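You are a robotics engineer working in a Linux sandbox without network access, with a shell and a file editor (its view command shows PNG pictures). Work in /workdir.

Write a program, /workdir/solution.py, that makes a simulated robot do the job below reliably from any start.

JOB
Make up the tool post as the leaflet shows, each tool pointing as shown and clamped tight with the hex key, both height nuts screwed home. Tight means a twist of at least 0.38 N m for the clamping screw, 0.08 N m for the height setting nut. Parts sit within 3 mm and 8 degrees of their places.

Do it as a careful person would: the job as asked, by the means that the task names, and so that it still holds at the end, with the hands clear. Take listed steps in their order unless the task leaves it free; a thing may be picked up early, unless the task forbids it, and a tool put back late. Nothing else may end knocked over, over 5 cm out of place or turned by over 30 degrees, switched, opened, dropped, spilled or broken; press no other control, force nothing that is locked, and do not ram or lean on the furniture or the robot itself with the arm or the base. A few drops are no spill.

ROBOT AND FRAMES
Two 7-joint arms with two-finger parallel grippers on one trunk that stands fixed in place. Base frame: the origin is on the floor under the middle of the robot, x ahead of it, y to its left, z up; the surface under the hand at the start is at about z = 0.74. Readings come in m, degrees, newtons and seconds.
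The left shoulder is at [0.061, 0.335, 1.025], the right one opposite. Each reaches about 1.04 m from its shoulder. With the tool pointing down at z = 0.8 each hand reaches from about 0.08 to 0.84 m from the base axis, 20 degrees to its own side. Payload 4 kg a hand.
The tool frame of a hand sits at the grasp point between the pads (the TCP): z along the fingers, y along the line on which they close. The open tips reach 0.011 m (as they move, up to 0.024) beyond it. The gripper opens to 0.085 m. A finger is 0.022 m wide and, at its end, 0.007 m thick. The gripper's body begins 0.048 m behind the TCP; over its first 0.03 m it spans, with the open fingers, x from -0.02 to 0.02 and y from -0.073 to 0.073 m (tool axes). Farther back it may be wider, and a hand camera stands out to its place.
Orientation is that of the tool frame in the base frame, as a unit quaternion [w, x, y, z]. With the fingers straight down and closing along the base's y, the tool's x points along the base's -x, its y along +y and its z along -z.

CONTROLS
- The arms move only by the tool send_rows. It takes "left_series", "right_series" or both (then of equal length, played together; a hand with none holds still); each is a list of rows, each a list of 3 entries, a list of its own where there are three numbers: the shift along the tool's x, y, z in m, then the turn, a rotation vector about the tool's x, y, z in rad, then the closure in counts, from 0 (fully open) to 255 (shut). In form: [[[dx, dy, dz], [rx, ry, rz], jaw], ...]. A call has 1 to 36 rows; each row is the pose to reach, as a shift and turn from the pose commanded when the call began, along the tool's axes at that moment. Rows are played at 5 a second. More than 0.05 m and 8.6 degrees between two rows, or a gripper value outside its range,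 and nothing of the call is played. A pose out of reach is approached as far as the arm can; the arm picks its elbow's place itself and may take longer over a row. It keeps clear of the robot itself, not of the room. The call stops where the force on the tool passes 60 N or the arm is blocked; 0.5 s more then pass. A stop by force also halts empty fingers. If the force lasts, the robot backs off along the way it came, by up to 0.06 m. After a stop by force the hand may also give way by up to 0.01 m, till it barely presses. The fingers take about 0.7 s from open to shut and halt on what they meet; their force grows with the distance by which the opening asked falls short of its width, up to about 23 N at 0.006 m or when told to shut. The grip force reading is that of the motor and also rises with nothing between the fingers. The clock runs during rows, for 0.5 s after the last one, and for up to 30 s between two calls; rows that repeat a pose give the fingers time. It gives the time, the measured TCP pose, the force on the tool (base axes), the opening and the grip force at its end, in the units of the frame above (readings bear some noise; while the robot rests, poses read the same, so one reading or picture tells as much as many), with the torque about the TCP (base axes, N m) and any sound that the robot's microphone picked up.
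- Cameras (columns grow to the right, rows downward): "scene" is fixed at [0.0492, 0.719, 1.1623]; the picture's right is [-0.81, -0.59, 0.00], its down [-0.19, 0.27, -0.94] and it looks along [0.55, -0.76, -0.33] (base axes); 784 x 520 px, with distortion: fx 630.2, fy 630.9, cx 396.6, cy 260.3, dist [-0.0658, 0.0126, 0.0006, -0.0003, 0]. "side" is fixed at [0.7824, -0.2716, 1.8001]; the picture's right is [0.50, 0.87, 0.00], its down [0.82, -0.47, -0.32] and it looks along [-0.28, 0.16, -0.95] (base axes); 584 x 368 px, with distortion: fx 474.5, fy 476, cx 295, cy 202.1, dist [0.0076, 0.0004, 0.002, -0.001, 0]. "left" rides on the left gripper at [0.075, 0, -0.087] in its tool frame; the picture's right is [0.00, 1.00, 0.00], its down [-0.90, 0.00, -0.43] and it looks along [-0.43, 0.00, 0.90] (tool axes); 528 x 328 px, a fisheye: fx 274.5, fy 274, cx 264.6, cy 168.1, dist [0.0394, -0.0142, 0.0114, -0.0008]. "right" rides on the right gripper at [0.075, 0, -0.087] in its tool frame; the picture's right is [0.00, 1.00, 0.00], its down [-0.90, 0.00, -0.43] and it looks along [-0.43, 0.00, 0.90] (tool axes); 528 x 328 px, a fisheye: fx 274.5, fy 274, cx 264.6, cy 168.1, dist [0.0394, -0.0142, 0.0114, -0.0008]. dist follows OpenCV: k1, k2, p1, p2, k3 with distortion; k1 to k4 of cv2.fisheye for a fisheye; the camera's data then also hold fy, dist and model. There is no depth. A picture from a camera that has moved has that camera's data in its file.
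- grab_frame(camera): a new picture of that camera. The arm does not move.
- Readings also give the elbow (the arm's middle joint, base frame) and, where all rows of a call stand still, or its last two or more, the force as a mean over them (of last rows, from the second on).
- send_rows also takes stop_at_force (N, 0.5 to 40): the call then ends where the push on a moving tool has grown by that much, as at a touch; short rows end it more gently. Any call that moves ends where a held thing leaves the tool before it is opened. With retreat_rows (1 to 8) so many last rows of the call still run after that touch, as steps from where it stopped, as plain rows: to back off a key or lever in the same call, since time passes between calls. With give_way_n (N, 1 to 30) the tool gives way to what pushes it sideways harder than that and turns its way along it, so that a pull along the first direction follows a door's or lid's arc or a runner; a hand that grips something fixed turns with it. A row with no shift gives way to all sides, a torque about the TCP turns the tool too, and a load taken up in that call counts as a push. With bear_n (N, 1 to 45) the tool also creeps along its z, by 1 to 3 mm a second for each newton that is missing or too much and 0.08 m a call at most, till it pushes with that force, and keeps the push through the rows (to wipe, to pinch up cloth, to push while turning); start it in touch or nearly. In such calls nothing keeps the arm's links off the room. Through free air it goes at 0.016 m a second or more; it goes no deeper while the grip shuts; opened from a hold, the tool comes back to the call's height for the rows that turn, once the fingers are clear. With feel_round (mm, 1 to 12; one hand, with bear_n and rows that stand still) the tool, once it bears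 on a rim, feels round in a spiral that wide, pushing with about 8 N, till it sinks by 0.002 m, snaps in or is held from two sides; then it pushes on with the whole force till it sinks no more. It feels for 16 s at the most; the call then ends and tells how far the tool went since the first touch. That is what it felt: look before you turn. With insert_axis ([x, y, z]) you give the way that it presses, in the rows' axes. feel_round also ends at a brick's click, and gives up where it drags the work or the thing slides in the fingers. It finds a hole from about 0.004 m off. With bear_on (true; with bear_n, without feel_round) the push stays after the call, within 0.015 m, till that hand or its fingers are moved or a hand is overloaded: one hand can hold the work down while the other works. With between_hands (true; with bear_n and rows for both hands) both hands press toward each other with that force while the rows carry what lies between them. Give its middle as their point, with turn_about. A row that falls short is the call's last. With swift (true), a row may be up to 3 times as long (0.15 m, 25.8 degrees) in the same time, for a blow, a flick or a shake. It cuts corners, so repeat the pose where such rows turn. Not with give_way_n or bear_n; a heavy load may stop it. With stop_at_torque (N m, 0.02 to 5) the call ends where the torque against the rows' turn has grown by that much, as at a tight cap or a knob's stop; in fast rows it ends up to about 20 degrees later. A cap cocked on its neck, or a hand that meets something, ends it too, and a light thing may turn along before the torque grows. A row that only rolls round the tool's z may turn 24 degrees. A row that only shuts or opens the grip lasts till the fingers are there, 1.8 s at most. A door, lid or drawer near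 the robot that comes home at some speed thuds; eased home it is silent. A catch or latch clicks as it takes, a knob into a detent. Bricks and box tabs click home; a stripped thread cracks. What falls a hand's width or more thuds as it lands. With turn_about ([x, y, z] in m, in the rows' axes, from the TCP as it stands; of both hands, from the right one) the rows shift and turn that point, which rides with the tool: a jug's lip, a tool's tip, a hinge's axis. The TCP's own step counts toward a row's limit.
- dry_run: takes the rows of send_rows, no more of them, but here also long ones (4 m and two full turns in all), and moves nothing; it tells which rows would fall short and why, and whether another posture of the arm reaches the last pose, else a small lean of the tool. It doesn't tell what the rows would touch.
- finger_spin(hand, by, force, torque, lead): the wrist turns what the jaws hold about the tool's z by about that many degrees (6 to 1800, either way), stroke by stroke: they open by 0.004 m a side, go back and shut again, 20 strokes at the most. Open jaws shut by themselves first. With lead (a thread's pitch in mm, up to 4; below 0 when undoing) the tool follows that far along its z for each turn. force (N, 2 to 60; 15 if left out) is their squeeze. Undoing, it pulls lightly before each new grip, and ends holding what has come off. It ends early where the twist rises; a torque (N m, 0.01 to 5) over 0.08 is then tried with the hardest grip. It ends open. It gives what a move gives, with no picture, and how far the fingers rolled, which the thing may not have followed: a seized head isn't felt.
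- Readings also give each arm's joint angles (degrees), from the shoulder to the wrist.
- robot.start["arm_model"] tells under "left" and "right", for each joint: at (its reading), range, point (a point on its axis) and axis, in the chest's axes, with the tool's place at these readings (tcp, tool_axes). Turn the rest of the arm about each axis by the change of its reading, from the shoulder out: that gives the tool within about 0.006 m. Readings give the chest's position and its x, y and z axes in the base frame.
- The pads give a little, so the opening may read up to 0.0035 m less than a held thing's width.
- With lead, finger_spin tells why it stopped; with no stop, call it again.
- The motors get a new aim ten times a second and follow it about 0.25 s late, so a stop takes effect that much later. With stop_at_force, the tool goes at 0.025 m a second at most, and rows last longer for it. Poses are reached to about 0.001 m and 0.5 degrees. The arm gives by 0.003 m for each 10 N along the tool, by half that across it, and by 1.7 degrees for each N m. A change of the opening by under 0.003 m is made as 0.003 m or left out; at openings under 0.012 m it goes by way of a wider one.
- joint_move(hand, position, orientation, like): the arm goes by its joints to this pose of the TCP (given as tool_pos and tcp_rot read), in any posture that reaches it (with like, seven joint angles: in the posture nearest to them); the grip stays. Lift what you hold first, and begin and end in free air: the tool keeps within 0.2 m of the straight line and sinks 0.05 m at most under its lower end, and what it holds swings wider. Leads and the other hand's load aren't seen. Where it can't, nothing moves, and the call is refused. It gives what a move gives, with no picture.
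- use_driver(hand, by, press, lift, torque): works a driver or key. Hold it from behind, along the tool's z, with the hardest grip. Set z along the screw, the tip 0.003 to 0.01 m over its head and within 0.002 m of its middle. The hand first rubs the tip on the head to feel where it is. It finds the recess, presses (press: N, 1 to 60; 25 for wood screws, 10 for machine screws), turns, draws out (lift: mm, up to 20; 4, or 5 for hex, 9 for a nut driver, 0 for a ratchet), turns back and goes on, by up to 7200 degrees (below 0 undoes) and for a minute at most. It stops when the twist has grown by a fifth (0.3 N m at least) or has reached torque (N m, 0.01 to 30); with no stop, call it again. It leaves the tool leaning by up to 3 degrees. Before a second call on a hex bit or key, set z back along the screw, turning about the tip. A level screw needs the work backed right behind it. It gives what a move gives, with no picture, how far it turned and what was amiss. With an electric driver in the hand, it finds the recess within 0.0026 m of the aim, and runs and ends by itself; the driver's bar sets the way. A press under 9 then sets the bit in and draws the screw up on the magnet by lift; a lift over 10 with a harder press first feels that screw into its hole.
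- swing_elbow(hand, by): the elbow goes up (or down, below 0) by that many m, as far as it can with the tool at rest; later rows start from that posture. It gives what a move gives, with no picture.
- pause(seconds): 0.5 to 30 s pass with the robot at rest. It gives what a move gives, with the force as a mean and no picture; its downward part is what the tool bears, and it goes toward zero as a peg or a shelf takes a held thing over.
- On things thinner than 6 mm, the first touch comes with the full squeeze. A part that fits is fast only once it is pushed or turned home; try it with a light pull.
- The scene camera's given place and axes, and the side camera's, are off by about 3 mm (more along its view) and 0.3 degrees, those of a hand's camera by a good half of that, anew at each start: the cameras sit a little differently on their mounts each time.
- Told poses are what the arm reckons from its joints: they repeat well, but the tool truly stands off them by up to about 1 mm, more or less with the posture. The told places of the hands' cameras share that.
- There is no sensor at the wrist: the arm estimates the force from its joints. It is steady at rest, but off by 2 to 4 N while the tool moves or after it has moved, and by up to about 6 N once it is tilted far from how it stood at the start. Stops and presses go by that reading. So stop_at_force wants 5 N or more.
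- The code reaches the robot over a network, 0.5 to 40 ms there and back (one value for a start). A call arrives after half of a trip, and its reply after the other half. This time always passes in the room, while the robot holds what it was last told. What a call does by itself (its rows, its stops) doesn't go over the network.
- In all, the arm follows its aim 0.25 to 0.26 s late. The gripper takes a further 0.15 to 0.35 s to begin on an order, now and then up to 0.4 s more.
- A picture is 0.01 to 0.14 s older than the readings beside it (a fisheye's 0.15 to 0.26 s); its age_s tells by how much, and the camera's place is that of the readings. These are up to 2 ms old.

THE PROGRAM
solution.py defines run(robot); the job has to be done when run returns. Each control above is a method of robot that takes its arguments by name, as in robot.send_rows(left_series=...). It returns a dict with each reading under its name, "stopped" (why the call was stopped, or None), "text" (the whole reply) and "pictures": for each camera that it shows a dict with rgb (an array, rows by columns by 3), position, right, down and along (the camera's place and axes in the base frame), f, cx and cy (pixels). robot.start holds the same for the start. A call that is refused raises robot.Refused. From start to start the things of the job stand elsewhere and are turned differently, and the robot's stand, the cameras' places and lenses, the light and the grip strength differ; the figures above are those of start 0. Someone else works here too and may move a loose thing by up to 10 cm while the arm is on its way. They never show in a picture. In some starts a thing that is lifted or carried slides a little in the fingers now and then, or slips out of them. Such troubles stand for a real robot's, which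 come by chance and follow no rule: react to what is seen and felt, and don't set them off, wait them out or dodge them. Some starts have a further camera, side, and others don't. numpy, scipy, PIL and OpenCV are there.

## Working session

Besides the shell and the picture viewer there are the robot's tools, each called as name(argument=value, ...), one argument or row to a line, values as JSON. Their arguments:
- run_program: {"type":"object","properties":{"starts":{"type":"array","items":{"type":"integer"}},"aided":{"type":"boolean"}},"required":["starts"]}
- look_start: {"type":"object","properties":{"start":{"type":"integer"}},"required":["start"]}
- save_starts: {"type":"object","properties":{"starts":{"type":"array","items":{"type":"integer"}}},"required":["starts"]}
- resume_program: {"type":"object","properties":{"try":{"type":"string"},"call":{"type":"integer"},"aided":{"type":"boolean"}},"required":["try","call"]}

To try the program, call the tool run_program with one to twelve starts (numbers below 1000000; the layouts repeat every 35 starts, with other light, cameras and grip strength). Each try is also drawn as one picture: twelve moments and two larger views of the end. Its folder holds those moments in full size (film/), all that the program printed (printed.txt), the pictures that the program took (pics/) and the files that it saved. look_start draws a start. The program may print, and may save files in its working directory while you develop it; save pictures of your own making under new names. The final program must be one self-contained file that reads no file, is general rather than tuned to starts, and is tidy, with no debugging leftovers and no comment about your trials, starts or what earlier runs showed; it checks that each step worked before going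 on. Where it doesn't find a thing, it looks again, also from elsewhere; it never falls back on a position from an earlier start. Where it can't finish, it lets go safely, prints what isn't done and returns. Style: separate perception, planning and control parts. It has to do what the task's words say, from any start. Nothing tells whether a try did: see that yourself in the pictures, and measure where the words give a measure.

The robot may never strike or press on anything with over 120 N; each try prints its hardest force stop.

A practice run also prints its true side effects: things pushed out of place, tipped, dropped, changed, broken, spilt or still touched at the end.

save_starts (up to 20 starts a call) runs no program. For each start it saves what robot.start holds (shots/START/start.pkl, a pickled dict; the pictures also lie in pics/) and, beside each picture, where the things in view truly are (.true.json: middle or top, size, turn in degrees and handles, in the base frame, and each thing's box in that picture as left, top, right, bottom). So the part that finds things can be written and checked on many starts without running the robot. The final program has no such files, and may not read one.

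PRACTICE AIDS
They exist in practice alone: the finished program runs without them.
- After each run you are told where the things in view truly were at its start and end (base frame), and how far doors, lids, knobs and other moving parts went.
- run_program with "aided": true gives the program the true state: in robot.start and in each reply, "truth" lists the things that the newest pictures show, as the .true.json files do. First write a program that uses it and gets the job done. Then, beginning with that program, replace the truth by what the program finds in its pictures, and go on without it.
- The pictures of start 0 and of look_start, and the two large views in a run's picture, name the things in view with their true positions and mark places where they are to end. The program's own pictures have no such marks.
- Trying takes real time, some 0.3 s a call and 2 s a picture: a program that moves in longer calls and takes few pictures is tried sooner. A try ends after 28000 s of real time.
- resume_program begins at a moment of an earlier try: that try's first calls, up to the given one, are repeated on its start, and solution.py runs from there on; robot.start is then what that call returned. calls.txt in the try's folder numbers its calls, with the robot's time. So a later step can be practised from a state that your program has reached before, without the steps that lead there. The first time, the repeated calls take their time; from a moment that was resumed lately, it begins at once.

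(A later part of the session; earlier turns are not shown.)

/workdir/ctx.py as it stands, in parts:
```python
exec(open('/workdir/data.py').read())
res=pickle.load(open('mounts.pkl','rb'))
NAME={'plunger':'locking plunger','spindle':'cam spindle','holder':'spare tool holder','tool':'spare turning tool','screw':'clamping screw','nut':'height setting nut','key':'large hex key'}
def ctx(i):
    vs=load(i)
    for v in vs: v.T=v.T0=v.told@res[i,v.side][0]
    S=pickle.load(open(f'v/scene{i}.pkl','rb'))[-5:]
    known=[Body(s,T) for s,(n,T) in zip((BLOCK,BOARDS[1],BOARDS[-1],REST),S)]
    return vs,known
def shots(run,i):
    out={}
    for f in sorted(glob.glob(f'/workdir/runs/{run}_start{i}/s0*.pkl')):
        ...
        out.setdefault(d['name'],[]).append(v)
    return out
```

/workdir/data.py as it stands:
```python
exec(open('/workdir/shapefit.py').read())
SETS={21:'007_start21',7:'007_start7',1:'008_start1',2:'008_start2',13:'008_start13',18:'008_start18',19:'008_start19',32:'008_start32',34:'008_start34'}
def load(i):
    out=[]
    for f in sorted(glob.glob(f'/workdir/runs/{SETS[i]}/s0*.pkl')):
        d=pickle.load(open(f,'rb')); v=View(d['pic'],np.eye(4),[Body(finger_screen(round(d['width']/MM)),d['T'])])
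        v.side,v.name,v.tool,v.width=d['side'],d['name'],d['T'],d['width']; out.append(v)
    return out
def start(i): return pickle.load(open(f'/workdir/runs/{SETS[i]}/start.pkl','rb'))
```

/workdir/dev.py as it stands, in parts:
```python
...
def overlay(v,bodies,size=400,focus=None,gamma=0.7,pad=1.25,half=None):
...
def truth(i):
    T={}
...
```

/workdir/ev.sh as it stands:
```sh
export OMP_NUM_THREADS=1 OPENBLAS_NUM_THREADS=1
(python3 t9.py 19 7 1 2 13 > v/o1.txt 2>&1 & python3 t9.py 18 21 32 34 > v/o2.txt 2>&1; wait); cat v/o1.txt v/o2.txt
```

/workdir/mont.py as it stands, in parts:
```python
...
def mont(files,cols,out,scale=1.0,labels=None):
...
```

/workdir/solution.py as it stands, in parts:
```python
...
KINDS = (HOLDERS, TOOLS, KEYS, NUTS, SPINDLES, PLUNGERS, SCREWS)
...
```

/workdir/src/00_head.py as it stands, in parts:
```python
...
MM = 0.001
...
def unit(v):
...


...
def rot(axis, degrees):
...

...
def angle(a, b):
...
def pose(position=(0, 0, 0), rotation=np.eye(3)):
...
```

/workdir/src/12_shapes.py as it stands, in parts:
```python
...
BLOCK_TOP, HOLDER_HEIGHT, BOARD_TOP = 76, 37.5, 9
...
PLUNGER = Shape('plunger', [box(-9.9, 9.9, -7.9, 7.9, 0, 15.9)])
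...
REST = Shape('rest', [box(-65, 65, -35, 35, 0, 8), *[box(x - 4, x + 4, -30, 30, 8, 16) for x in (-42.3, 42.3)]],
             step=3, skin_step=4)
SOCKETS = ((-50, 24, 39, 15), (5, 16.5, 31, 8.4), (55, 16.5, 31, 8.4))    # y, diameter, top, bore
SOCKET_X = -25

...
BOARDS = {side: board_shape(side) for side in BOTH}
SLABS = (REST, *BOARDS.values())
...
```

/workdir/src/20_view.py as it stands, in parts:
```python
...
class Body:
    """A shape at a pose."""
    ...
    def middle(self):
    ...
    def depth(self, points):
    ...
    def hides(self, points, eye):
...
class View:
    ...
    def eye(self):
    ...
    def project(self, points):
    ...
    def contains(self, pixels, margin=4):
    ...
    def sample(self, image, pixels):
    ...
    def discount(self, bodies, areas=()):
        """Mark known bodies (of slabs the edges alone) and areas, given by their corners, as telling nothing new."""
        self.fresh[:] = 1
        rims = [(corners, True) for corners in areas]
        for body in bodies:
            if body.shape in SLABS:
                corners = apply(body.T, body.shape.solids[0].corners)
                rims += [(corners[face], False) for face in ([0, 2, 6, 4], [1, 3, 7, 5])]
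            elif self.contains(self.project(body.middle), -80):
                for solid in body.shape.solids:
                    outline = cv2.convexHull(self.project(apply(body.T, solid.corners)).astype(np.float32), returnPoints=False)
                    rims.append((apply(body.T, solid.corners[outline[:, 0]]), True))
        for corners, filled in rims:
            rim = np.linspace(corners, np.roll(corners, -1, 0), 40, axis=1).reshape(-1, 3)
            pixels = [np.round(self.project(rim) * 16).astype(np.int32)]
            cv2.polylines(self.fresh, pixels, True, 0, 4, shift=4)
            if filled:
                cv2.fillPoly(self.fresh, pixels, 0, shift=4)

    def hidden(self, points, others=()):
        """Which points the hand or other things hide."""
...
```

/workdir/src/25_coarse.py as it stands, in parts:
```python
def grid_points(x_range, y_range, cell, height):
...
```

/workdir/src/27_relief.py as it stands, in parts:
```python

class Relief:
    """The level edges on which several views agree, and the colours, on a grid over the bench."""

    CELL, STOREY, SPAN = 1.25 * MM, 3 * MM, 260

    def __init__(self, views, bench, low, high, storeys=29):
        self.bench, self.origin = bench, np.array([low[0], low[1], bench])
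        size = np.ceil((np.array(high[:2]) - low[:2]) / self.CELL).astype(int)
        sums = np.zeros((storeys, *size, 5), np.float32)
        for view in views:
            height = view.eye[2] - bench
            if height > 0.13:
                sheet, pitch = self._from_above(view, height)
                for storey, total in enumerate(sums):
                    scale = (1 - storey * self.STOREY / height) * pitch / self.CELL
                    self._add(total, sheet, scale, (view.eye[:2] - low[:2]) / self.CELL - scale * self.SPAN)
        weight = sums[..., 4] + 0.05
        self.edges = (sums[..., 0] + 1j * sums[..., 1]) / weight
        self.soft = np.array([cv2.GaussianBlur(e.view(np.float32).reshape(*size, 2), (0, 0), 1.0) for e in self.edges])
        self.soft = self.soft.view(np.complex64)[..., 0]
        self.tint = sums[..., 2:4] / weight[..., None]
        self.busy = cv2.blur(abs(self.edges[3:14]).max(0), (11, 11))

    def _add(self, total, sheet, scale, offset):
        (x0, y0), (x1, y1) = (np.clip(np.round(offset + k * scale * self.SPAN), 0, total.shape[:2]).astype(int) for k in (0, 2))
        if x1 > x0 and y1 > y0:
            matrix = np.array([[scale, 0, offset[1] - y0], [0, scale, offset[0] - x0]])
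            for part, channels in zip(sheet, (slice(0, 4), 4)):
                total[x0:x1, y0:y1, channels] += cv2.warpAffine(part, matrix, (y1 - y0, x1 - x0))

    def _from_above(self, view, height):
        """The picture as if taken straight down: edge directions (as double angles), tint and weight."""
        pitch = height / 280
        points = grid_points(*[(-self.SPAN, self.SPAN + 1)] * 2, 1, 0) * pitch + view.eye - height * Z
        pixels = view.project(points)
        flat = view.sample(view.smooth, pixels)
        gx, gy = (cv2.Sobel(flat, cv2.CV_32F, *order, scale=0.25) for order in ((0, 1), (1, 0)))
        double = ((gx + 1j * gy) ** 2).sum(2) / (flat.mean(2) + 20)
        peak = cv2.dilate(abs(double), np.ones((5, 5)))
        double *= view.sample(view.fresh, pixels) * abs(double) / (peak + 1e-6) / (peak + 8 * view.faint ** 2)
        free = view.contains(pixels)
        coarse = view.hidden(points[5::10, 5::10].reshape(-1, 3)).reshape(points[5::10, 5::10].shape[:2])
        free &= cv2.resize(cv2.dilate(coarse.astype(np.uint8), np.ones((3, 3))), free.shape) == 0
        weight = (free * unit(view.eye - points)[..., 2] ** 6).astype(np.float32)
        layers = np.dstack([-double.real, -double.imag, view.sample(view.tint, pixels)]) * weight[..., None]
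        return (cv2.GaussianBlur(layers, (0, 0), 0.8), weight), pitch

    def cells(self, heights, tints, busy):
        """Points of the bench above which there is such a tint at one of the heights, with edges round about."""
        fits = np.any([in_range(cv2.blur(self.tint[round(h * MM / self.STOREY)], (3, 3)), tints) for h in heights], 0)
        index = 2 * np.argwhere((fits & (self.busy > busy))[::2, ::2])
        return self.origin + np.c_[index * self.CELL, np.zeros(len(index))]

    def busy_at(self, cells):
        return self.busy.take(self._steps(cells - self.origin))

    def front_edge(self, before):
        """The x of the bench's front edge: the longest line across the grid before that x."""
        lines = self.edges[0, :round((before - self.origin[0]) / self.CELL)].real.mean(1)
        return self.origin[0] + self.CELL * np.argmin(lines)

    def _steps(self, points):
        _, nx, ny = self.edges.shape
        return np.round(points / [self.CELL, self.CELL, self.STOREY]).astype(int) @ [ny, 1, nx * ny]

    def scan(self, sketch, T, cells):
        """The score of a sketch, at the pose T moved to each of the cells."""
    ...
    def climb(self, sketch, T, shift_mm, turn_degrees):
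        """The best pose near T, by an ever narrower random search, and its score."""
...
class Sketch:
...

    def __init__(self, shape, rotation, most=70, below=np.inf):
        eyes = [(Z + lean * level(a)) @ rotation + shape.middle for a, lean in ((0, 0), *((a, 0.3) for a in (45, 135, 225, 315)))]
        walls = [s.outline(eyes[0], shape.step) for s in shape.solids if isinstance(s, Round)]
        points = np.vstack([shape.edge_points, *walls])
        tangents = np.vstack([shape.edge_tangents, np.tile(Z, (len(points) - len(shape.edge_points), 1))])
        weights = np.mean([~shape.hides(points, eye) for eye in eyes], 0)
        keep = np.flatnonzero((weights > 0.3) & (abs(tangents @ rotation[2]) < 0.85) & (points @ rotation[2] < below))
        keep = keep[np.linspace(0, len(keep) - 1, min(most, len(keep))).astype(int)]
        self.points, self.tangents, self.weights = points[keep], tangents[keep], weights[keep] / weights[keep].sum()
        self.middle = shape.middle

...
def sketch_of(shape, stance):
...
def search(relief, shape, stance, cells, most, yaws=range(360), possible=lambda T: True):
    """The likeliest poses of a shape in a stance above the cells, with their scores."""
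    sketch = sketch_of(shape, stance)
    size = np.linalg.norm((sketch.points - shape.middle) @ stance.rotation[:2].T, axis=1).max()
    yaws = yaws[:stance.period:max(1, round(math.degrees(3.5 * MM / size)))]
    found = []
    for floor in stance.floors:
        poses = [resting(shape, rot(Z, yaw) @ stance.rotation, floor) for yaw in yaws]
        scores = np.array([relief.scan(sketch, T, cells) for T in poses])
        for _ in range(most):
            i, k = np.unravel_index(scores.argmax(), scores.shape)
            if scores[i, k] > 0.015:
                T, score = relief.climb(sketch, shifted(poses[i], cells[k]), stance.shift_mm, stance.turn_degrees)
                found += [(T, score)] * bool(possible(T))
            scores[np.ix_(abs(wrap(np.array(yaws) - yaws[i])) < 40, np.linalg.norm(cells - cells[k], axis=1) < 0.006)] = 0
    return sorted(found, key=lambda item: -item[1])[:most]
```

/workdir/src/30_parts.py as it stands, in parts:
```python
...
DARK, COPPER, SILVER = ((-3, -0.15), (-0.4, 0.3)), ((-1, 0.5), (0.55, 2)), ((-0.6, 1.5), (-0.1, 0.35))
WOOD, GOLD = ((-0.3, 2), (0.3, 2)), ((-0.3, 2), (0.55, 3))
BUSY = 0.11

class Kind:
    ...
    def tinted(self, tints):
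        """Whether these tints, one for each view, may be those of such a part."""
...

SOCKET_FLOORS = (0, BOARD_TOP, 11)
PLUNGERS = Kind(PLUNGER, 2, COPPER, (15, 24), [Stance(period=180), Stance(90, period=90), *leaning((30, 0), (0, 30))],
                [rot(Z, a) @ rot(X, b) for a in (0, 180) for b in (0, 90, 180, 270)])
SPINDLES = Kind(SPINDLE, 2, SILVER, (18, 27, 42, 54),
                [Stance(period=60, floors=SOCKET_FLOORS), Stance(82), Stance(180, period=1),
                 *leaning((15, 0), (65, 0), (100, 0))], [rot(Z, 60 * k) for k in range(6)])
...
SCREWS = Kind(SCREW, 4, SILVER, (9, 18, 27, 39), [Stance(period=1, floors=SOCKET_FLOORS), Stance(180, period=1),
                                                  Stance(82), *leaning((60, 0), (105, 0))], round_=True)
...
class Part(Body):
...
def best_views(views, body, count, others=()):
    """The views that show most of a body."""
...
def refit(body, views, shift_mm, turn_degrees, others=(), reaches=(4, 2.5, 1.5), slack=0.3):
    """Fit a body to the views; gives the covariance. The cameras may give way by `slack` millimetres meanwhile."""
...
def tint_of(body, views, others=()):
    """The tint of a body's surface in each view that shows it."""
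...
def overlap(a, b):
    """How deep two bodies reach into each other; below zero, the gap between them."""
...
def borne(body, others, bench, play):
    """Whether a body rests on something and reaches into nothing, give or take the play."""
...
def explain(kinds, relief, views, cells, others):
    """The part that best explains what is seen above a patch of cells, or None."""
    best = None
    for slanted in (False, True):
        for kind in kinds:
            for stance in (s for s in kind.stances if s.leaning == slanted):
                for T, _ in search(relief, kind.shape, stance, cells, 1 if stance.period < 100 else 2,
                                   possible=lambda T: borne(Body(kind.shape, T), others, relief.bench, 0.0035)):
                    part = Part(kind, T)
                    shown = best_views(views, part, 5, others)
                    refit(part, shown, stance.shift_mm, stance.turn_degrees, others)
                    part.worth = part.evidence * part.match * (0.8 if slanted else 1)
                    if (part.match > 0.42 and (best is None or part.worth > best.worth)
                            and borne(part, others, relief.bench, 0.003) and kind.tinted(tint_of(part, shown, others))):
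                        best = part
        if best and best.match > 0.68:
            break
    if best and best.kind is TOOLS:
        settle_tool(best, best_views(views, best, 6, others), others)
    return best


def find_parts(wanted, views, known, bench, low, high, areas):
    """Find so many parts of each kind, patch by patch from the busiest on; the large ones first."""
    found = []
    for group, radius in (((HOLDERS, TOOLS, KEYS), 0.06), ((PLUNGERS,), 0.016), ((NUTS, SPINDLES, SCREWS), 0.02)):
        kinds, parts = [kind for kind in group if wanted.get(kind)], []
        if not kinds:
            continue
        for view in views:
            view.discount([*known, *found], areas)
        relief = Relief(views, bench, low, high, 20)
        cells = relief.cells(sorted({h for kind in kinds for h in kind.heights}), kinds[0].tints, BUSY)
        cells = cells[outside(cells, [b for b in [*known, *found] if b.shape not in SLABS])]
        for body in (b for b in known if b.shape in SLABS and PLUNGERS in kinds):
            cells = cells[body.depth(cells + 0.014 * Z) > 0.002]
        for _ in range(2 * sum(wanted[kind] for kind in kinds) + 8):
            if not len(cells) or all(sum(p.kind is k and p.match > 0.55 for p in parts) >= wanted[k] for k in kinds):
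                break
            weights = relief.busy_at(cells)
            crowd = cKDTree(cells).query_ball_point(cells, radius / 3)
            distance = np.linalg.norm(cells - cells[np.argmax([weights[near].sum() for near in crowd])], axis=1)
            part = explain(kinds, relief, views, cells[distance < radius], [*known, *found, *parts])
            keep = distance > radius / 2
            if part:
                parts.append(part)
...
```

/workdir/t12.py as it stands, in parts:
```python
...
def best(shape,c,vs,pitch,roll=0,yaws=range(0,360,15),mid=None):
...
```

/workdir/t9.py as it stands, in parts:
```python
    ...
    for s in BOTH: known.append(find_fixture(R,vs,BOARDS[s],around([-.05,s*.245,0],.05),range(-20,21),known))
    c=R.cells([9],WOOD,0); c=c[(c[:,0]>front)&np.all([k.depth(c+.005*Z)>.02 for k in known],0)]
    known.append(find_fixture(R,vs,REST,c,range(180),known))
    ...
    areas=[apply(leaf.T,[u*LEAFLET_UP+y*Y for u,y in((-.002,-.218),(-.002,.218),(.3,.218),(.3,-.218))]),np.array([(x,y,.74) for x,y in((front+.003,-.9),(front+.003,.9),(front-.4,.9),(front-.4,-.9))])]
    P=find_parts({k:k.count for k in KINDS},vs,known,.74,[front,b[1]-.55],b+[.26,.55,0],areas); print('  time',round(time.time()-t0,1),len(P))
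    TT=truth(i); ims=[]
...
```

View /workdir/v/a.png

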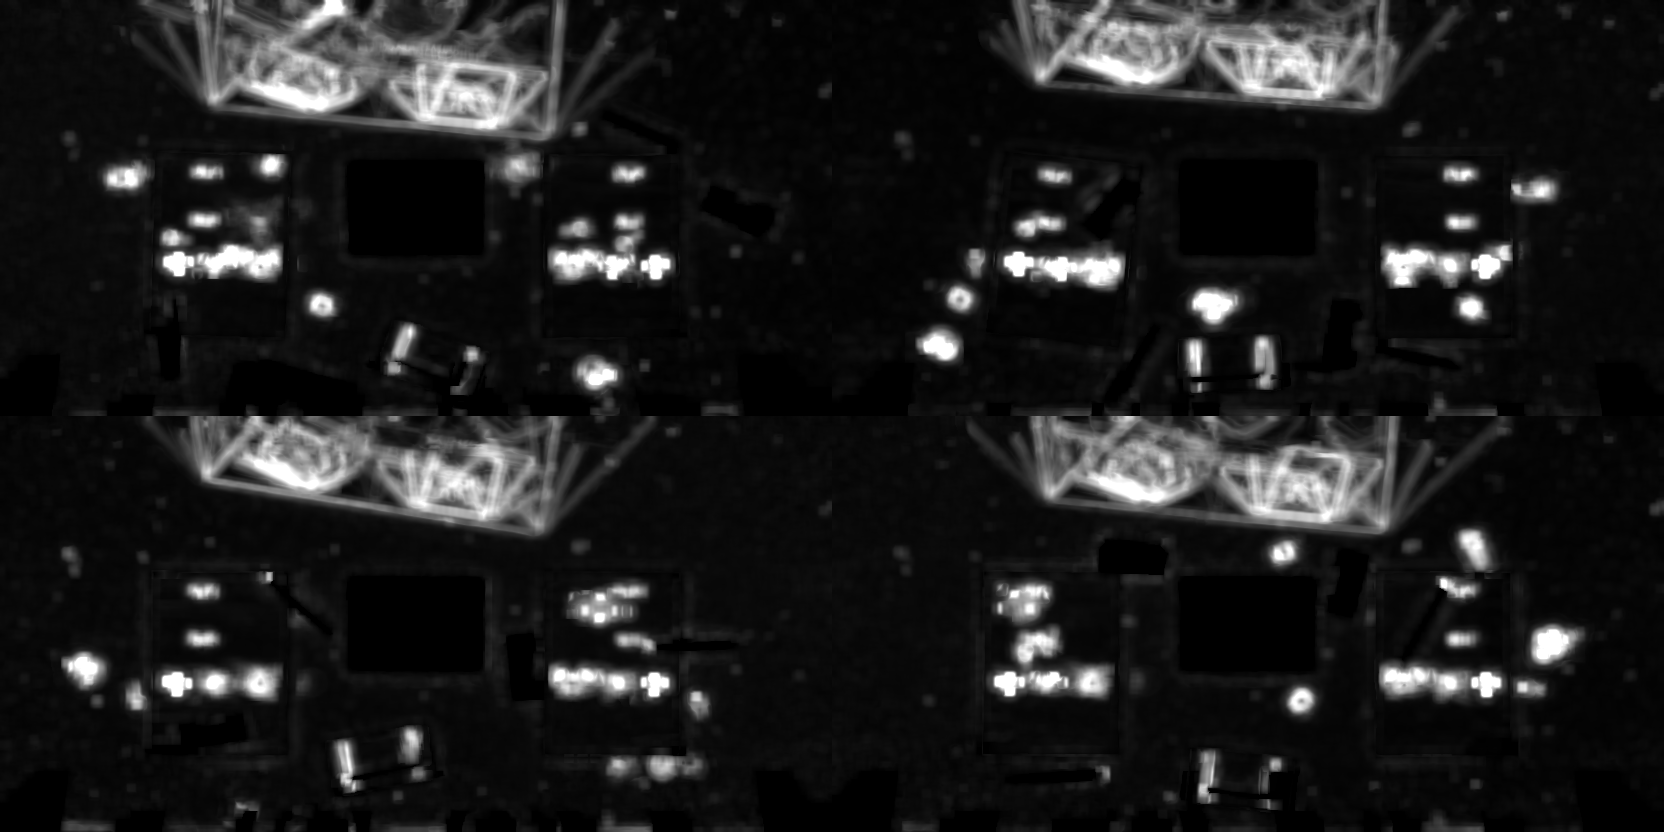

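```bash
cd /workdir && python3 - <<'EOF'
s=open('src/27_relief.py').read()
a=s.index("class Relief"); b=s.index("    def cells(")
s=s[:a]+'''class Relief:
    """What several views from above tell together, on a grid over the bench.

    `edges` holds for each storey the level edges on which the views agree (directions as double angles), `tint` their
    mean tint, and `busy` how much they disagree at the height of the bench and the boards: there something stands.
    """

    CELL, STOREY, SPAN = 1.25 * MM, 3 * MM, 260

    def __init__(self, views, bench, low, high, storeys=29):
        self.bench, self.origin = bench, np.array([low[0], low[1], bench])
        size = np.ceil((np.array(high[:2]) - low[:2]) / self.CELL).astype(int)
        sums, weights = np.zeros((storeys, *size, 4), np.float32), np.full((storeys, *size), 0.05, np.float32)
        moments = {floor: np.zeros((*size, 4), np.float32) for floor in (0, round(BOARD_TOP * MM / self.STOREY))}
        for view in (v for v in views if v.eye[2] > bench + 0.13):
            layers, weight, detail = self._from_above(view)
            for storey in range(storeys):
                self._add(sums[storey], layers, view, storey)
                self._add(weights[storey], weight, view, storey)
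            for storey, total in moments.items():
                self._add(total, detail, view, storey)
        sums /= weights[..., None]
        self.edges, self.tint = sums[..., 0] + 1j * sums[..., 1], sums[..., 2:]
        self.soft = np.array([cv2.GaussianBlur(s[..., :2].copy(), (0, 0), 1.0) for s in sums]).view(np.complex64)[..., 0]
        spreads = [cv2.blur((second - first ** 2 / (w + 1e-6)) / (w - ww / (w + 1e-6) + 0.05), (9, 9))
                   for w, first, second, ww in (np.moveaxis(m, -1, 0) for m in moments.values())]
        self.busy = np.sqrt(np.minimum(*spreads).clip(0))

    def _add(self, total, sheet, view, storey):
        scale = (view.eye[2] - self.bench - storey * self.STOREY) / self.SPAN / self.CELL
        offset = (view.eye - self.origin)[:2] / self.CELL - scale * self.SPAN
        (x0, y0), (x1, y1) = np.clip([offset, offset + 2 * scale * self.SPAN], 0, total.shape[:2]).astype(int)
        if x1 > x0 and y1 > y0:
            matrix = np.array([[scale, 0, offset[1] - y0], [0, scale, offset[0] - x0]])
            total[x0:x1, y0:y1] += cv2.warpAffine(sheet, matrix, (y1 - y0, x1 - x0))

    def _from_above(self, view):
        """The picture as if taken straight down, as weighted layers of edges and tint, the weight, and fine detail."""
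        rays = grid_points(*[(-self.SPAN, self.SPAN + 1)] * 2, 1, -self.SPAN) / self.SPAN
        points = view.eye + rays * (view.eye[2] - self.bench)
        pixels, some = view.project(points), points[5::10, 5::10]
        covered = view.hidden(some.reshape(-1, 3)).reshape(some.shape[:2]).astype(np.uint8)
        free = view.contains(pixels) & (cv2.resize(cv2.dilate(covered, np.ones((3, 3))), pixels.shape[:2]) == 0)
        flat, tint = view.sample(view.smooth, pixels), view.sample(view.tint, pixels)
        fresh = free * view.sample(view.fresh, pixels)
        gx, gy = (cv2.Sobel(flat, cv2.CV_32F, *order, scale=0.25) for order in ((0, 1), (1, 0)))
        double = -((gx + 1j * gy) ** 2).sum(2) / (flat.mean(2) + 20)
        peak = cv2.dilate(abs(double), np.ones((5, 5)))
        double *= fresh * abs(double) / (peak + 1e-6) / (peak + 8 * view.faint ** 2)
        steep = (-unit(rays)[..., 2] ** 3).astype(np.float32)
        weight = free * steep ** 2
        layers = cv2.GaussianBlur(np.dstack([double.real, double.imag, tint]) * weight[..., None], (0, 0), 0.8)
        fresh = cv2.erode(fresh, np.ones((3, 3)))
        fine, broad = (cv2.GaussianBlur(tint[..., 0] * fresh, (0, 0), s) / (cv2.GaussianBlur(fresh, (0, 0), s) + 1e-4)
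                       for s in (1.0, 4.5))
        detail, w = fine - broad, fresh * steep
        return layers, weight, np.dstack([w, w * detail, w * detail ** 2, w * w])

'''+s[b:]
s=s.replace("fits & (self.busy > busy)","fits & (cv2.dilate(self.busy, np.ones((reach, reach))) > busy)").replace("def cells(self, heights, tints, busy):","def cells(self, heights, tints, busy, reach=7):").replace("with edges round about","and something stands near")
open('src/27_relief.py','w').write(s)

s=open('src/20_view.py').read()
s=s.replace('''            if body.shape in SLABS:
                corners''','''            slab = body.shape in SLABS
            if slab:
                corners''').replace('''            elif self.contains(self.project(body.middle), -80):
                for solid in body.shape.solids:''','''            if self.contains(self.project(body.middle), -150):
                for solid in body.shape.solids[slab:]:''').replace("(of slabs the edges alone)","(of a flat slab the edges alone)")
open('src/20_view.py','w').write(s)

s=open('src/30_parts.py').read()
s=s.replace("BUSY = 0.11","BUSY = 0.055").replace("SOCKET_FLOORS = (0, BOARD_TOP, 11)\n","").replace(", floors=SOCKET_FLOORS","")
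s=s.replace('''        for body in (b for b in known if b.shape in SLABS and PLUNGERS in kinds):
            cells = cells[body.depth(cells + 0.014 * Z) > 0.002]
''','')
s=s.replace("kinds[0].tints, BUSY)","kinds[0].tints, BUSY, round(radius / 0.003))")
s=s.replace('''    found = []
    for group, radius''','''    for view in views:
        view.discount([])
    found = [part for board in known for part in in_sockets(board, views, known)
             if wanted.get(part.kind) and (low[:2] < part.middle[:2]).all() and (part.middle[:2] < high[:2]).all()]
    wanted = {kind: count - sum(p.kind is kind for p in found) for kind, count in wanted.items()}
    for group, radius''')
s=s.replace("if wanted.get(kind)], []","if wanted.get(kind, 0) > 0], []")
s=s.replace("def find_parts(",'''def sockets_of(body):
    """The sockets of a board: the kind of part that each takes, and the pose of that part in it."""
    return [(SPINDLES if bore > 10 else SCREWS, body.T @ pose(np.array([SOCKET_X, side * y, SOCKET_FLOOR]) * MM))
            for side, shape in BOARDS.items() if body.shape is shape for y, _, _, bore in SOCKETS]


def in_sockets(board, views, others):
    """The parts that stand in the sockets of a board."""
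    for kind, T in sockets_of(board):
        parts = [Part(kind, T @ pose(rotation=rot(Z, yaw))) for yaw in ((0,) if kind.round else (0, 15, 30, 45))]
        shown = [] if any(overlap(parts[0], o) > 0.002 for o in others) else best_views(views, parts[0], 5, others)
        for part in parts:
            refit(part, shown, (0.7, 0.7, 0.3), (0.5, 0.5, 8), others)
        part = max(parts, key=lambda p: p.match)
        if part.match > 0.45 and kind.tinted(tint_of(part, shown, others)):
            yield part


def find_parts(''')
open('src/30_parts.py','w').write(s)
s=open('src/12_shapes.py').read()
s=s.replace("SOCKET_X = -25","SOCKET_X, SOCKET_FLOOR = -25, 11")
open('src/12_shapes.py','w').write(s)
s=open('t9.py').read().replace("[front,b[1]-.55]","np.array([front,b[1]-.55])").replace("R.cells([9],WOOD,0)","R.cells([9],WOOD,-1)")
open('t9.py','w').write(s)
EOF
OMP_NUM_THREADS=1 python3 t9.py 1
```

```text
START 1 front -0.258 [0.81, 0.84, 0.77, 0.78] 6.6
   patch [ 0.653 -0.408] 1167 0.37 ('holder', 0.75, 312, 0) 2.8
   patch [0.44  0.158] 1290 0.39 ('holder', 0.68, 226, 0) 2.2
   patch [ 0.44  -0.243] 568 0.43 None 4.4
   patch [ 0.736 -0.317] 529 0.24 ('tool', 0.83, 206, 1) 2.8
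   patch [0.498 0.28 ] 437 0.19 ('tool', 0.69, 123, 10) 2.3
   patch [ 0.439 -0.04 ] 427 0.21 ('key', 0.7, 97, 91) 1.1
   patch [0.705 0.162] 85 0.22 ('plunger', 0.76, 49, 0) 0.3
   patch [0.532 0.099] 41 0.2 ('plunger', 0.76, 64, 0) 0.3
   patch [ 0.439 -0.244] 194 0.43 ('nut', 0.77, 137, 0) 1.3
   patch [0.689 0.336] 189 0.2 None 2.9
   patch [0.597 0.208] 116 0.19 ('screw', 0.57, 32, 82) 3.0
   patch [0.69  0.358] 146 0.19 None 2.3
   patch [0.615 0.284] 153 0.17 ('screw', 0.6, 41, 82) 2.7
   patch [ 0.707 -0.146] 194 0.16 ('spindle', 0.73, 95, 0) 1.5
   patch [ 0.627 -0.221] 153 0.13 ('screw', 0.57, 35, 81) 3.1
   patch [ 0.612 -0.284] 144 0.14 None 3.5
   patch [0.701 0.345] 95 0.17 None 2.4
   patch [0.633 0.177] 134 0.12 ('spindle', 0.7, 87, 0) 1.6
   patch [0.699 0.322] 124 0.16 None 2.7
   patch [0.439 0.077] 65 0.09 None 1.8
   patch [0.678 0.344] 56 0.13 None 2.5
   patch [ 0.702 -0.171] 74 0.09 None 3.1
   patch [ 0.441 -0.262] 69 0.19 None 2.3
   patch [ 0.752 -0.224] 71 0.09 None 2.4
   patch [ 0.607 -0.274] 56 0.12 None 3.0
   patch [ 0.423 -0.251] 63 0.11 None 2.5
   patch [ 0.617 -0.295] 61 0.09 None 3.2
   patch [ 0.718 -0.167] 54 0.08 None 2.9
   patch [ 0.701 -0.129] 67 0.09 None 3.6
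   patch [0.684 0.323] 57 0.16 None 2.2
   patch [ 0.407 -0.262] 43 0.08 None 1.4
   patch [0.837 0.23 ] 75 0.07 None 1.3
  time 98.0 13
   BAD key 0.7 97 [ 0.463 -0.036  0.758] 91 -20 | ([0.462, -0.041, 0.759], 0, -111.0)
   MISSED clamping screw [0.612, -0.287, 0.754] 81
   MISSED height setting nut [0.692, 0.344, 0.752] 98
```

```bash
cd /workdir && cat > t11.py <<'EOF'
exec(open('ctx.py').read())
ims=[]
for i in map(int,sys.argv[2:]):
  vs,known=ctx(i); vs=[v for v in vs if v.name=='survey']
  for v in vs: v.discount(known)
  for kind in KINDS:
    if kind.name not in sys.argv[1]: continue
    for t in truth(i):
        if t['name']!=NAME[kind.name] or t['tilt']<30: continue
        c=np.array(t['centre']); R=Relief(best_views(vs,Body(PLUNGER,pose(c)),8),.74,c-.08,c+.08)
        o=[]
        for y in range(0,360,15):
            Rm=rot(Z,y)@rot(Y,t['tilt']); p=Part(kind,pose(c-Rm@kind.shape.middle,Rm)); sh=best_views(vs,p,5,known); refit(p,sh,.7,(1,1,6),known); o.append((p.evidence,p))
        e,p=max(o,key=lambda x:x[0])
        cells=R.cells(kind.heights,kind.tints,BUSY); cells=cells[np.linalg.norm((cells-c)[:,:2],axis=1)<.02]
        st=[s for s in kind.stances if not s.leaning and s.period==360][0]
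        S=search(R,kind.shape,st,cells,4)
        sk=sketch_of(kind.shape,st)
        print(i,kind.name,t['tilt'],f'true ev{e:.0f} m{p.match:.2f} borne{borne(p,known,.74,.003)} sc{R.climb(sk,p.T,(.5,.5,.5),(1,1,1))[1]:.3f}',np.round(np.median(tint_of(p,sh,known),0),2),[(round(float(sc),3),round(np.linalg.norm(Body(kind.shape,T).middle-p.middle)*1e3),round(angle(T[:3,2],p.T[:3,2]))) for T,sc in S])
        ims+=[overlay(v,[p],200) for v in sh[:2]]
mont(ims,8,'v/a.png')
EOF
python3 t11.py screw,nut,spindle 1 2 13 18 34 2>&1 | grep -v Warn
```

```text
1 nut 98 true ev80 m0.56 borneTrue sc0.073 [-0.24  0.  ] [(0.117, 2, 93), (0.114, 10, 90), (0.103, 10, 94), (0.096, 14, 97)]
1 screw 81 true ev37 m0.58 borneTrue sc0.117 [-0.03  0.24] [(0.119, 13, 95), (0.112, 1, 8), (0.112, 13, 94), (0.102, 11, 95)]
1 screw 81 true ev40 m0.59 borneTrue sc0.099 [-0.11  0.26] [(0.096, 0, 7), (0.096, 13, 99), (0.096, 14, 93), (0.093, 13, 103)]
1 screw 81 true ev33 m0.58 borneTrue sc0.105 [-0.12  0.26] [(0.102, 1, 4), (0.09, 12, 93), (0.084, 19, 92), (0.076, 5, 20)]
1 screw 81 true ev43 m0.61 borneTrue sc0.097 [-0.09  0.27] [(0.099, 1, 1), (0.09, 13, 96), (0.087, 13, 93), (0.081, 12, 93)]
2 spindle 82 true ev44 m0.48 borneTrue sc0.088 [-0.3  -0.01] [(0.103, 10, 95), (0.1, 10, 80), (0.096, 11, 91), (0.094, 17, 92)]
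2 screw 81 true ev35 m0.64 borneTrue sc0.095 [-0.18  0.17] [(0.112, 13, 99), (0.107, 12, 103), (0.089, 4, 114), (0.086, 4, 111)]
2 screw 81 true ev30 m0.54 borneTrue sc0.107 [-0.12  0.27] [(0.106, 1, 3), (0.1, 16, 121), (0.099, 16, 119), (0.095, 14, 123)]
2 screw 81 true ev24 m0.47 borneTrue sc0.099 [-0.2 -0. ] [(0.091, 5, 104), (0.088, 1, 2), (0.087, 12, 96), (0.087, 9, 131)]
13 nut 98 true ev104 m0.63 borneTrue sc0.065 [-0.26  0.  ] [(0.11, 3, 98), (0.108, 15, 84), (0.105, 9, 93), (0.103, 10, 96)]
13 screw 81 true ev27 m0.57 borneTrue sc0.078 [-0.17  0.29] [(0.076, 20, 62), (0.076, 4, 83), (0.075, 14, 78), (0.075, 4, 84)]
13 screw 81 true ev46 m0.65 borneTrue sc0.094 [-0.17  0.29] [(0.098, 15, 85), (0.093, 1, 3), (0.087, 13, 97), (0.072, 10, 100)]
13 screw 80 true ev34 m0.58 borneTrue sc0.124 [-0.1   0.25] [(0.122, 1, 3), (0.115, 16, 84), (0.113, 15, 82), (0.109, 14, 96)]
18 nut 98 true ev86 m0.57 borneTrue sc0.077 [-0.3   0.01] [(0.127, 2, 94), (0.126, 17, 86), (0.123, 12, 92), (0.118, 13, 79)]
18 screw 81 true ev43 m0.61 borneTrue sc0.108 [-0.17  0.28] [(0.109, 1, 6), (0.095, 13, 92), (0.088, 9, 162), (0.087, 16, 43)]
18 screw 81 true ev37 m0.57 borneTrue sc0.108 [-0.14  0.26] [(0.105, 1, 4), (0.095, 14, 87), (0.085, 16, 60), (0.085, 13, 85)]
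18 screw 81 true ev27 m0.54 borneTrue sc0.084 [-0.26  0.28] [(0.087, 1, 2), (0.076, 8, 91), (0.072, 7, 111), (0.071, 7, 114)]
34 spindle 82 true ev48 m0.51 borneTrue sc0.105 [-0.13  0.02] [(0.112, 2, 6), (0.079, 10, 2), (0.079, 10, 93), (0.076, 6, 4)]
34 screw 81 true ev20 m0.46 borneTrue sc0.084 [-0.22 -0.  ] [(0.09, 8, 158), (0.086, 14, 79), (0.085, 5, 97), (0.075, 2, 115)]
34 screw 81 true ev23 m0.49 borneTrue sc0.101 [-0.16  0.26] [(0.101, 2, 8), (0.087, 12, 107), (0.081, 10, 121), (0.078, 12, 103)]
34 screw 81 true ev22 m0.46 borneTrue sc0.095 [-0.08  0.25] [(0.092, 13, 95), (0.089, 14, 90), (0.082, 11, 100), (0.072, 9, 159)]
```

View /workdir/v/a.png

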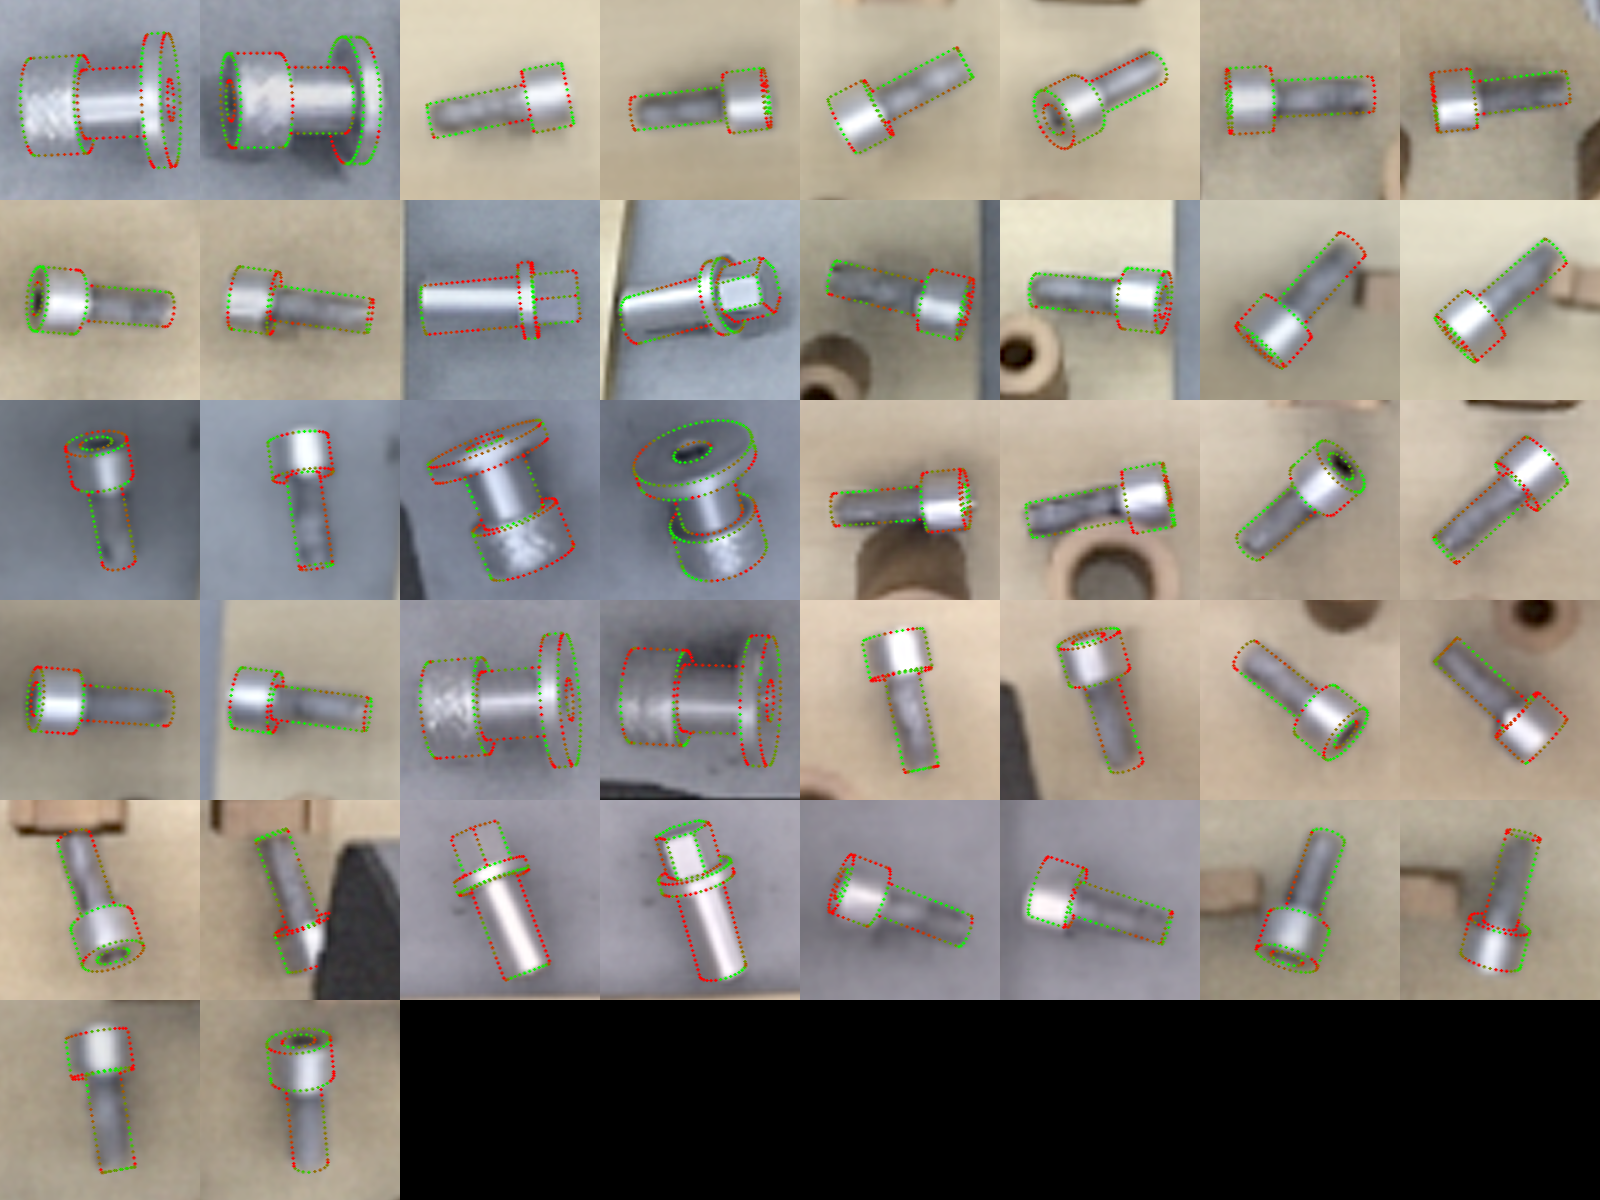

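```bash
cd /workdir && python3 - <<'EOF'
s=open('src/27_relief.py').read()
a=s.index("        walls = [s.outline(eyes[0]"); b=s.index("        self.points, self.tangents")
s=s[:a]+'''        walls = []
        for solid in (s for s in shape.solids if isinstance(s, Round)):
            outline = solid.outline(eyes[0], shape.step)
            inward = (solid.middle - outline) * [1, 1, 0]
            walls += [outline, outline + 0.6 * inward + 0.92 * solid.radius * unit(rotation[2] * [1, 1, 0])]    # the gleam
        points = np.vstack([shape.edge_points, *walls])
        tangents = np.vstack([shape.edge_tangents, np.tile(Z, (len(points) - len(shape.edge_points), 1))])
        weights = np.mean([~shape.hides(points, eye) for eye in eyes], 0) * (1 - (tangents @ rotation[2]) ** 2)
        keep = np.flatnonzero((weights > 0.25) & (points @ rotation[2] < below))
        keep = keep[np.linspace(0, len(keep) - 1, min(most, len(keep))).astype(int)]
'''+s[b:]
s=s.replace("most=70,","most=90,")
open('src/27_relief.py','w').write(s)
EOF
python3 t11.py screw,nut,spindle 1 2 13 18 34 2>&1 | grep -v Warn | sed 's/true.*borneTrue//'
```

```text
1 nut 98  sc0.112 [-0.24  0.  ] [(0.112, 2, 2), (0.097, 7, 2), (0.094, 9, 1), (0.089, 11, 2)]
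1 screw 81  sc0.137 [-0.03  0.24] [(0.137, 1, 4), (0.135, 1, 2), (0.115, 8, 3), (0.115, 8, 7)]
1 screw 81  sc0.125 [-0.11  0.26] [(0.122, 1, 2), (0.093, 8, 4), (0.092, 10, 159), (0.086, 8, 158)]
1 screw 81  sc0.130 [-0.12  0.26] [(0.129, 0, 1), (0.11, 2, 5), (0.089, 9, 2), (0.083, 11, 4)]
1 screw 81  sc0.117 [-0.09  0.27] [(0.115, 1, 2), (0.114, 1, 2), (0.095, 11, 160), (0.09, 10, 157)]
2 spindle 82  sc0.144 [-0.3  -0.01] [(0.165, 2, 4), (0.131, 5, 6), (0.13, 10, 6), (0.126, 10, 5)]
2 screw 81  sc0.121 [-0.18  0.17] [(0.117, 1, 3), (0.107, 13, 155), (0.104, 9, 12), (0.099, 12, 9)]
2 screw 81  sc0.116 [-0.12  0.27] [(0.118, 1, 5), (0.103, 20, 128), (0.1, 7, 149), (0.099, 15, 129)]
2 screw 81  sc0.114 [-0.2 -0. ] [(0.116, 2, 5), (0.095, 9, 10), (0.094, 9, 12), (0.088, 7, 158)]
13 nut 98  sc0.119 [-0.26  0.  ] [(0.103, 1, 5), (0.095, 3, 9), (0.091, 5, 6), (0.082, 12, 1)]
13 screw 81  sc0.088 [-0.17  0.29] [(0.098, 11, 163), (0.098, 11, 163), (0.097, 15, 9), (0.085, 9, 157)]
13 screw 81  sc0.108 [-0.17  0.29] [(0.107, 1, 4), (0.106, 1, 3), (0.088, 9, 156), (0.082, 13, 162)]
13 screw 80  sc0.123 [-0.1   0.25] [(0.125, 1, 4), (0.109, 11, 158), (0.105, 6, 4), (0.103, 9, 6)]
18 nut 98  sc0.109 [-0.3   0.01] [(0.096, 3, 3), (0.094, 5, 4), (0.076, 10, 4), (0.074, 11, 1)]
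18 screw 81  sc0.123 [-0.17  0.28] [(0.123, 1, 1), (0.121, 1, 4), (0.094, 13, 159), (0.093, 10, 2)]
18 screw 81  sc0.130 [-0.14  0.26] [(0.121, 1, 3), (0.09, 10, 3), (0.089, 11, 158), (0.088, 9, 3)]
18 screw 81  sc0.109 [-0.26  0.28] [(0.11, 0, 1), (0.097, 7, 2), (0.091, 10, 20), (0.085, 10, 157)]
34 spindle 82  sc0.171 [-0.13  0.02] [(0.165, 1, 3), (0.164, 2, 4), (0.115, 17, 161), (0.11, 11, 5)]
34 screw 81  sc0.113 [-0.22 -0.  ] [(0.11, 2, 8), (0.104, 12, 151), (0.092, 11, 158), (0.088, 11, 20)]
34 screw 81  sc0.114 [-0.16  0.26] [(0.11, 2, 2), (0.089, 9, 3), (0.083, 13, 158), (0.083, 10, 16)]
34 screw 81  sc0.106 [-0.08  0.25] [(0.114, 1, 7), (0.088, 11, 154), (0.088, 12, 160), (0.083, 11, 24)]
```

```bash
cd /workdir && python3 - <<'EOF'
s=open('src/20_view.py').read()
s=s.replace("if self.contains(self.project(body.middle), -150):","if body.shape is not REST and self.contains(self.project(body.middle), -150):")
open('src/20_view.py','w').write(s)
s=open('src/30_parts.py').read()
s=s.replace("if best and best.match > 0.68:","if best and best.match > (0.55 if best.kind.tints is SILVER else 0.7):")
s=s.replace("sum(p.kind is k and p.match > 0.55 for p in parts)","sum(p.kind is k and p.match > 0.5 for p in parts)")
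open('src/30_parts.py','w').write(s)
EOF
bash ev.sh
```

```text
START 19 front -0.258 [0.8, 0.76, 0.74, 0.83] 8.4
  time 110.8 14
       screw 0.53 30 [0.717 0.388 0.754] 81 170 | ([0.716, 0.388, 0.754], 80, -15.0)
   MISSED clamping screw [0.694, -0.244, 0.751] 110
START 7 front -0.258 [0.77, 0.77, 0.74, 0.81] 8.3
  time 102.1 15
   BAD key 0.69 185 [ 0.454 -0.13   0.759] 89 -9 | None
       screw 0.52 31 [0.586 0.089 0.754] 81 153 | ([0.586, 0.088, 0.754], 81, 25.0)
       screw 0.52 29 [ 0.563 -0.395  0.754] 82 -74 | ([0.562, -0.396, 0.754], 81, 41.0)
       screw 0.43 17 [0.571 0.184 0.755] 81 153 | ([0.57, 0.182, 0.754], 81, 30.0)
START 1 front -0.258 [0.81, 0.84, 0.77, 0.78] 6.8
  time 54.4 15
START 2 front -0.256 [0.81, 0.85, 0.75, 0.8] 7.7
  time 88.9 15
       spindle 0.48 43 [ 0.676 -0.326  0.749] 81 -86 | ([0.676, -0.327, 0.75], 82, -90.0)
       screw 0.47 23 [0.583 0.371 0.745] 82 8 | ([0.583, 0.369, 0.745], 81, 66.0)
START 13 front -0.258 [0.82, 0.86, 0.78, 0.79] 5.6
  time 83.2 15
   BAD holder 0.69 197 [0.444 0.256 0.766] 1 85 | ([0.444, 0.253, 0.768], 0, 85.0)
   BAD screw 0.46 11 [ 0.47  -0.038  0.758] 83 112 | ([0.598, -0.163, 0.754], 81, 42.0)
   MISSED clamping screw [0.598, -0.163, 0.754] 81
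START 18 front -0.258 [0.79, 0.82, 0.77, 0.79] 8.7
  time 71.0 15
   BAD tool 0.77 178 [0.556 0.16  0.746] 90 179 | ([0.556, 0.161, 0.746], 179, 89.0)
       screw 0.55 28 [0.666 0.29  0.754] 82 -153 | ([0.667, 0.29, 0.754], 81, 78.0)
START 21 front -0.259 [0.75, 0.74, 0.74, 0.75] 8.4
  time 91.1 15
   BAD spindle 0.52 45 [ 0.579 -0.231  0.765] 15 -12 | ([0.581, -0.23, 0.762], 0, -17.0)
       screw 0.49 26 [0.667 0.43  0.744] 82 -175 | ([0.666, 0.43, 0.745], 81, 101.0)
       screw 0.45 20 [ 0.651 -0.273  0.745] 83 12 | ([0.652, -0.274, 0.745], 80, -161.0)
START 32 front -0.258 [0.72, 0.68, 0.73, 0.83] 6.6
  time 95.9 13
   MISSED clamping screw [0.547, -0.403, 0.751] 53
   MISSED clamping screw [0.545, 0.239, 0.754] 80
START 34 front -0.258 [0.74, 0.82, 0.75, 0.78] 7.1
  time 97.5 15
       spindle 0.43 33 [ 0.799 -0.355  0.75 ] 81 32 | ([0.797, -0.354, 0.75], 82, 108.0)
       screw 0.5 24 [0.685 0.174 0.754] 80 169 | ([0.684, 0.175, 0.754], 81, -74.0)
       screw 0.45 19 [0.661 0.205 0.755] 82 -3 | ([0.66, 0.206, 0.754], 81, -116.0)
       screw 0.44 19 [ 0.624 -0.427  0.745] 82 81 | ([0.623, -0.426, 0.745], 81, -161.0)
```

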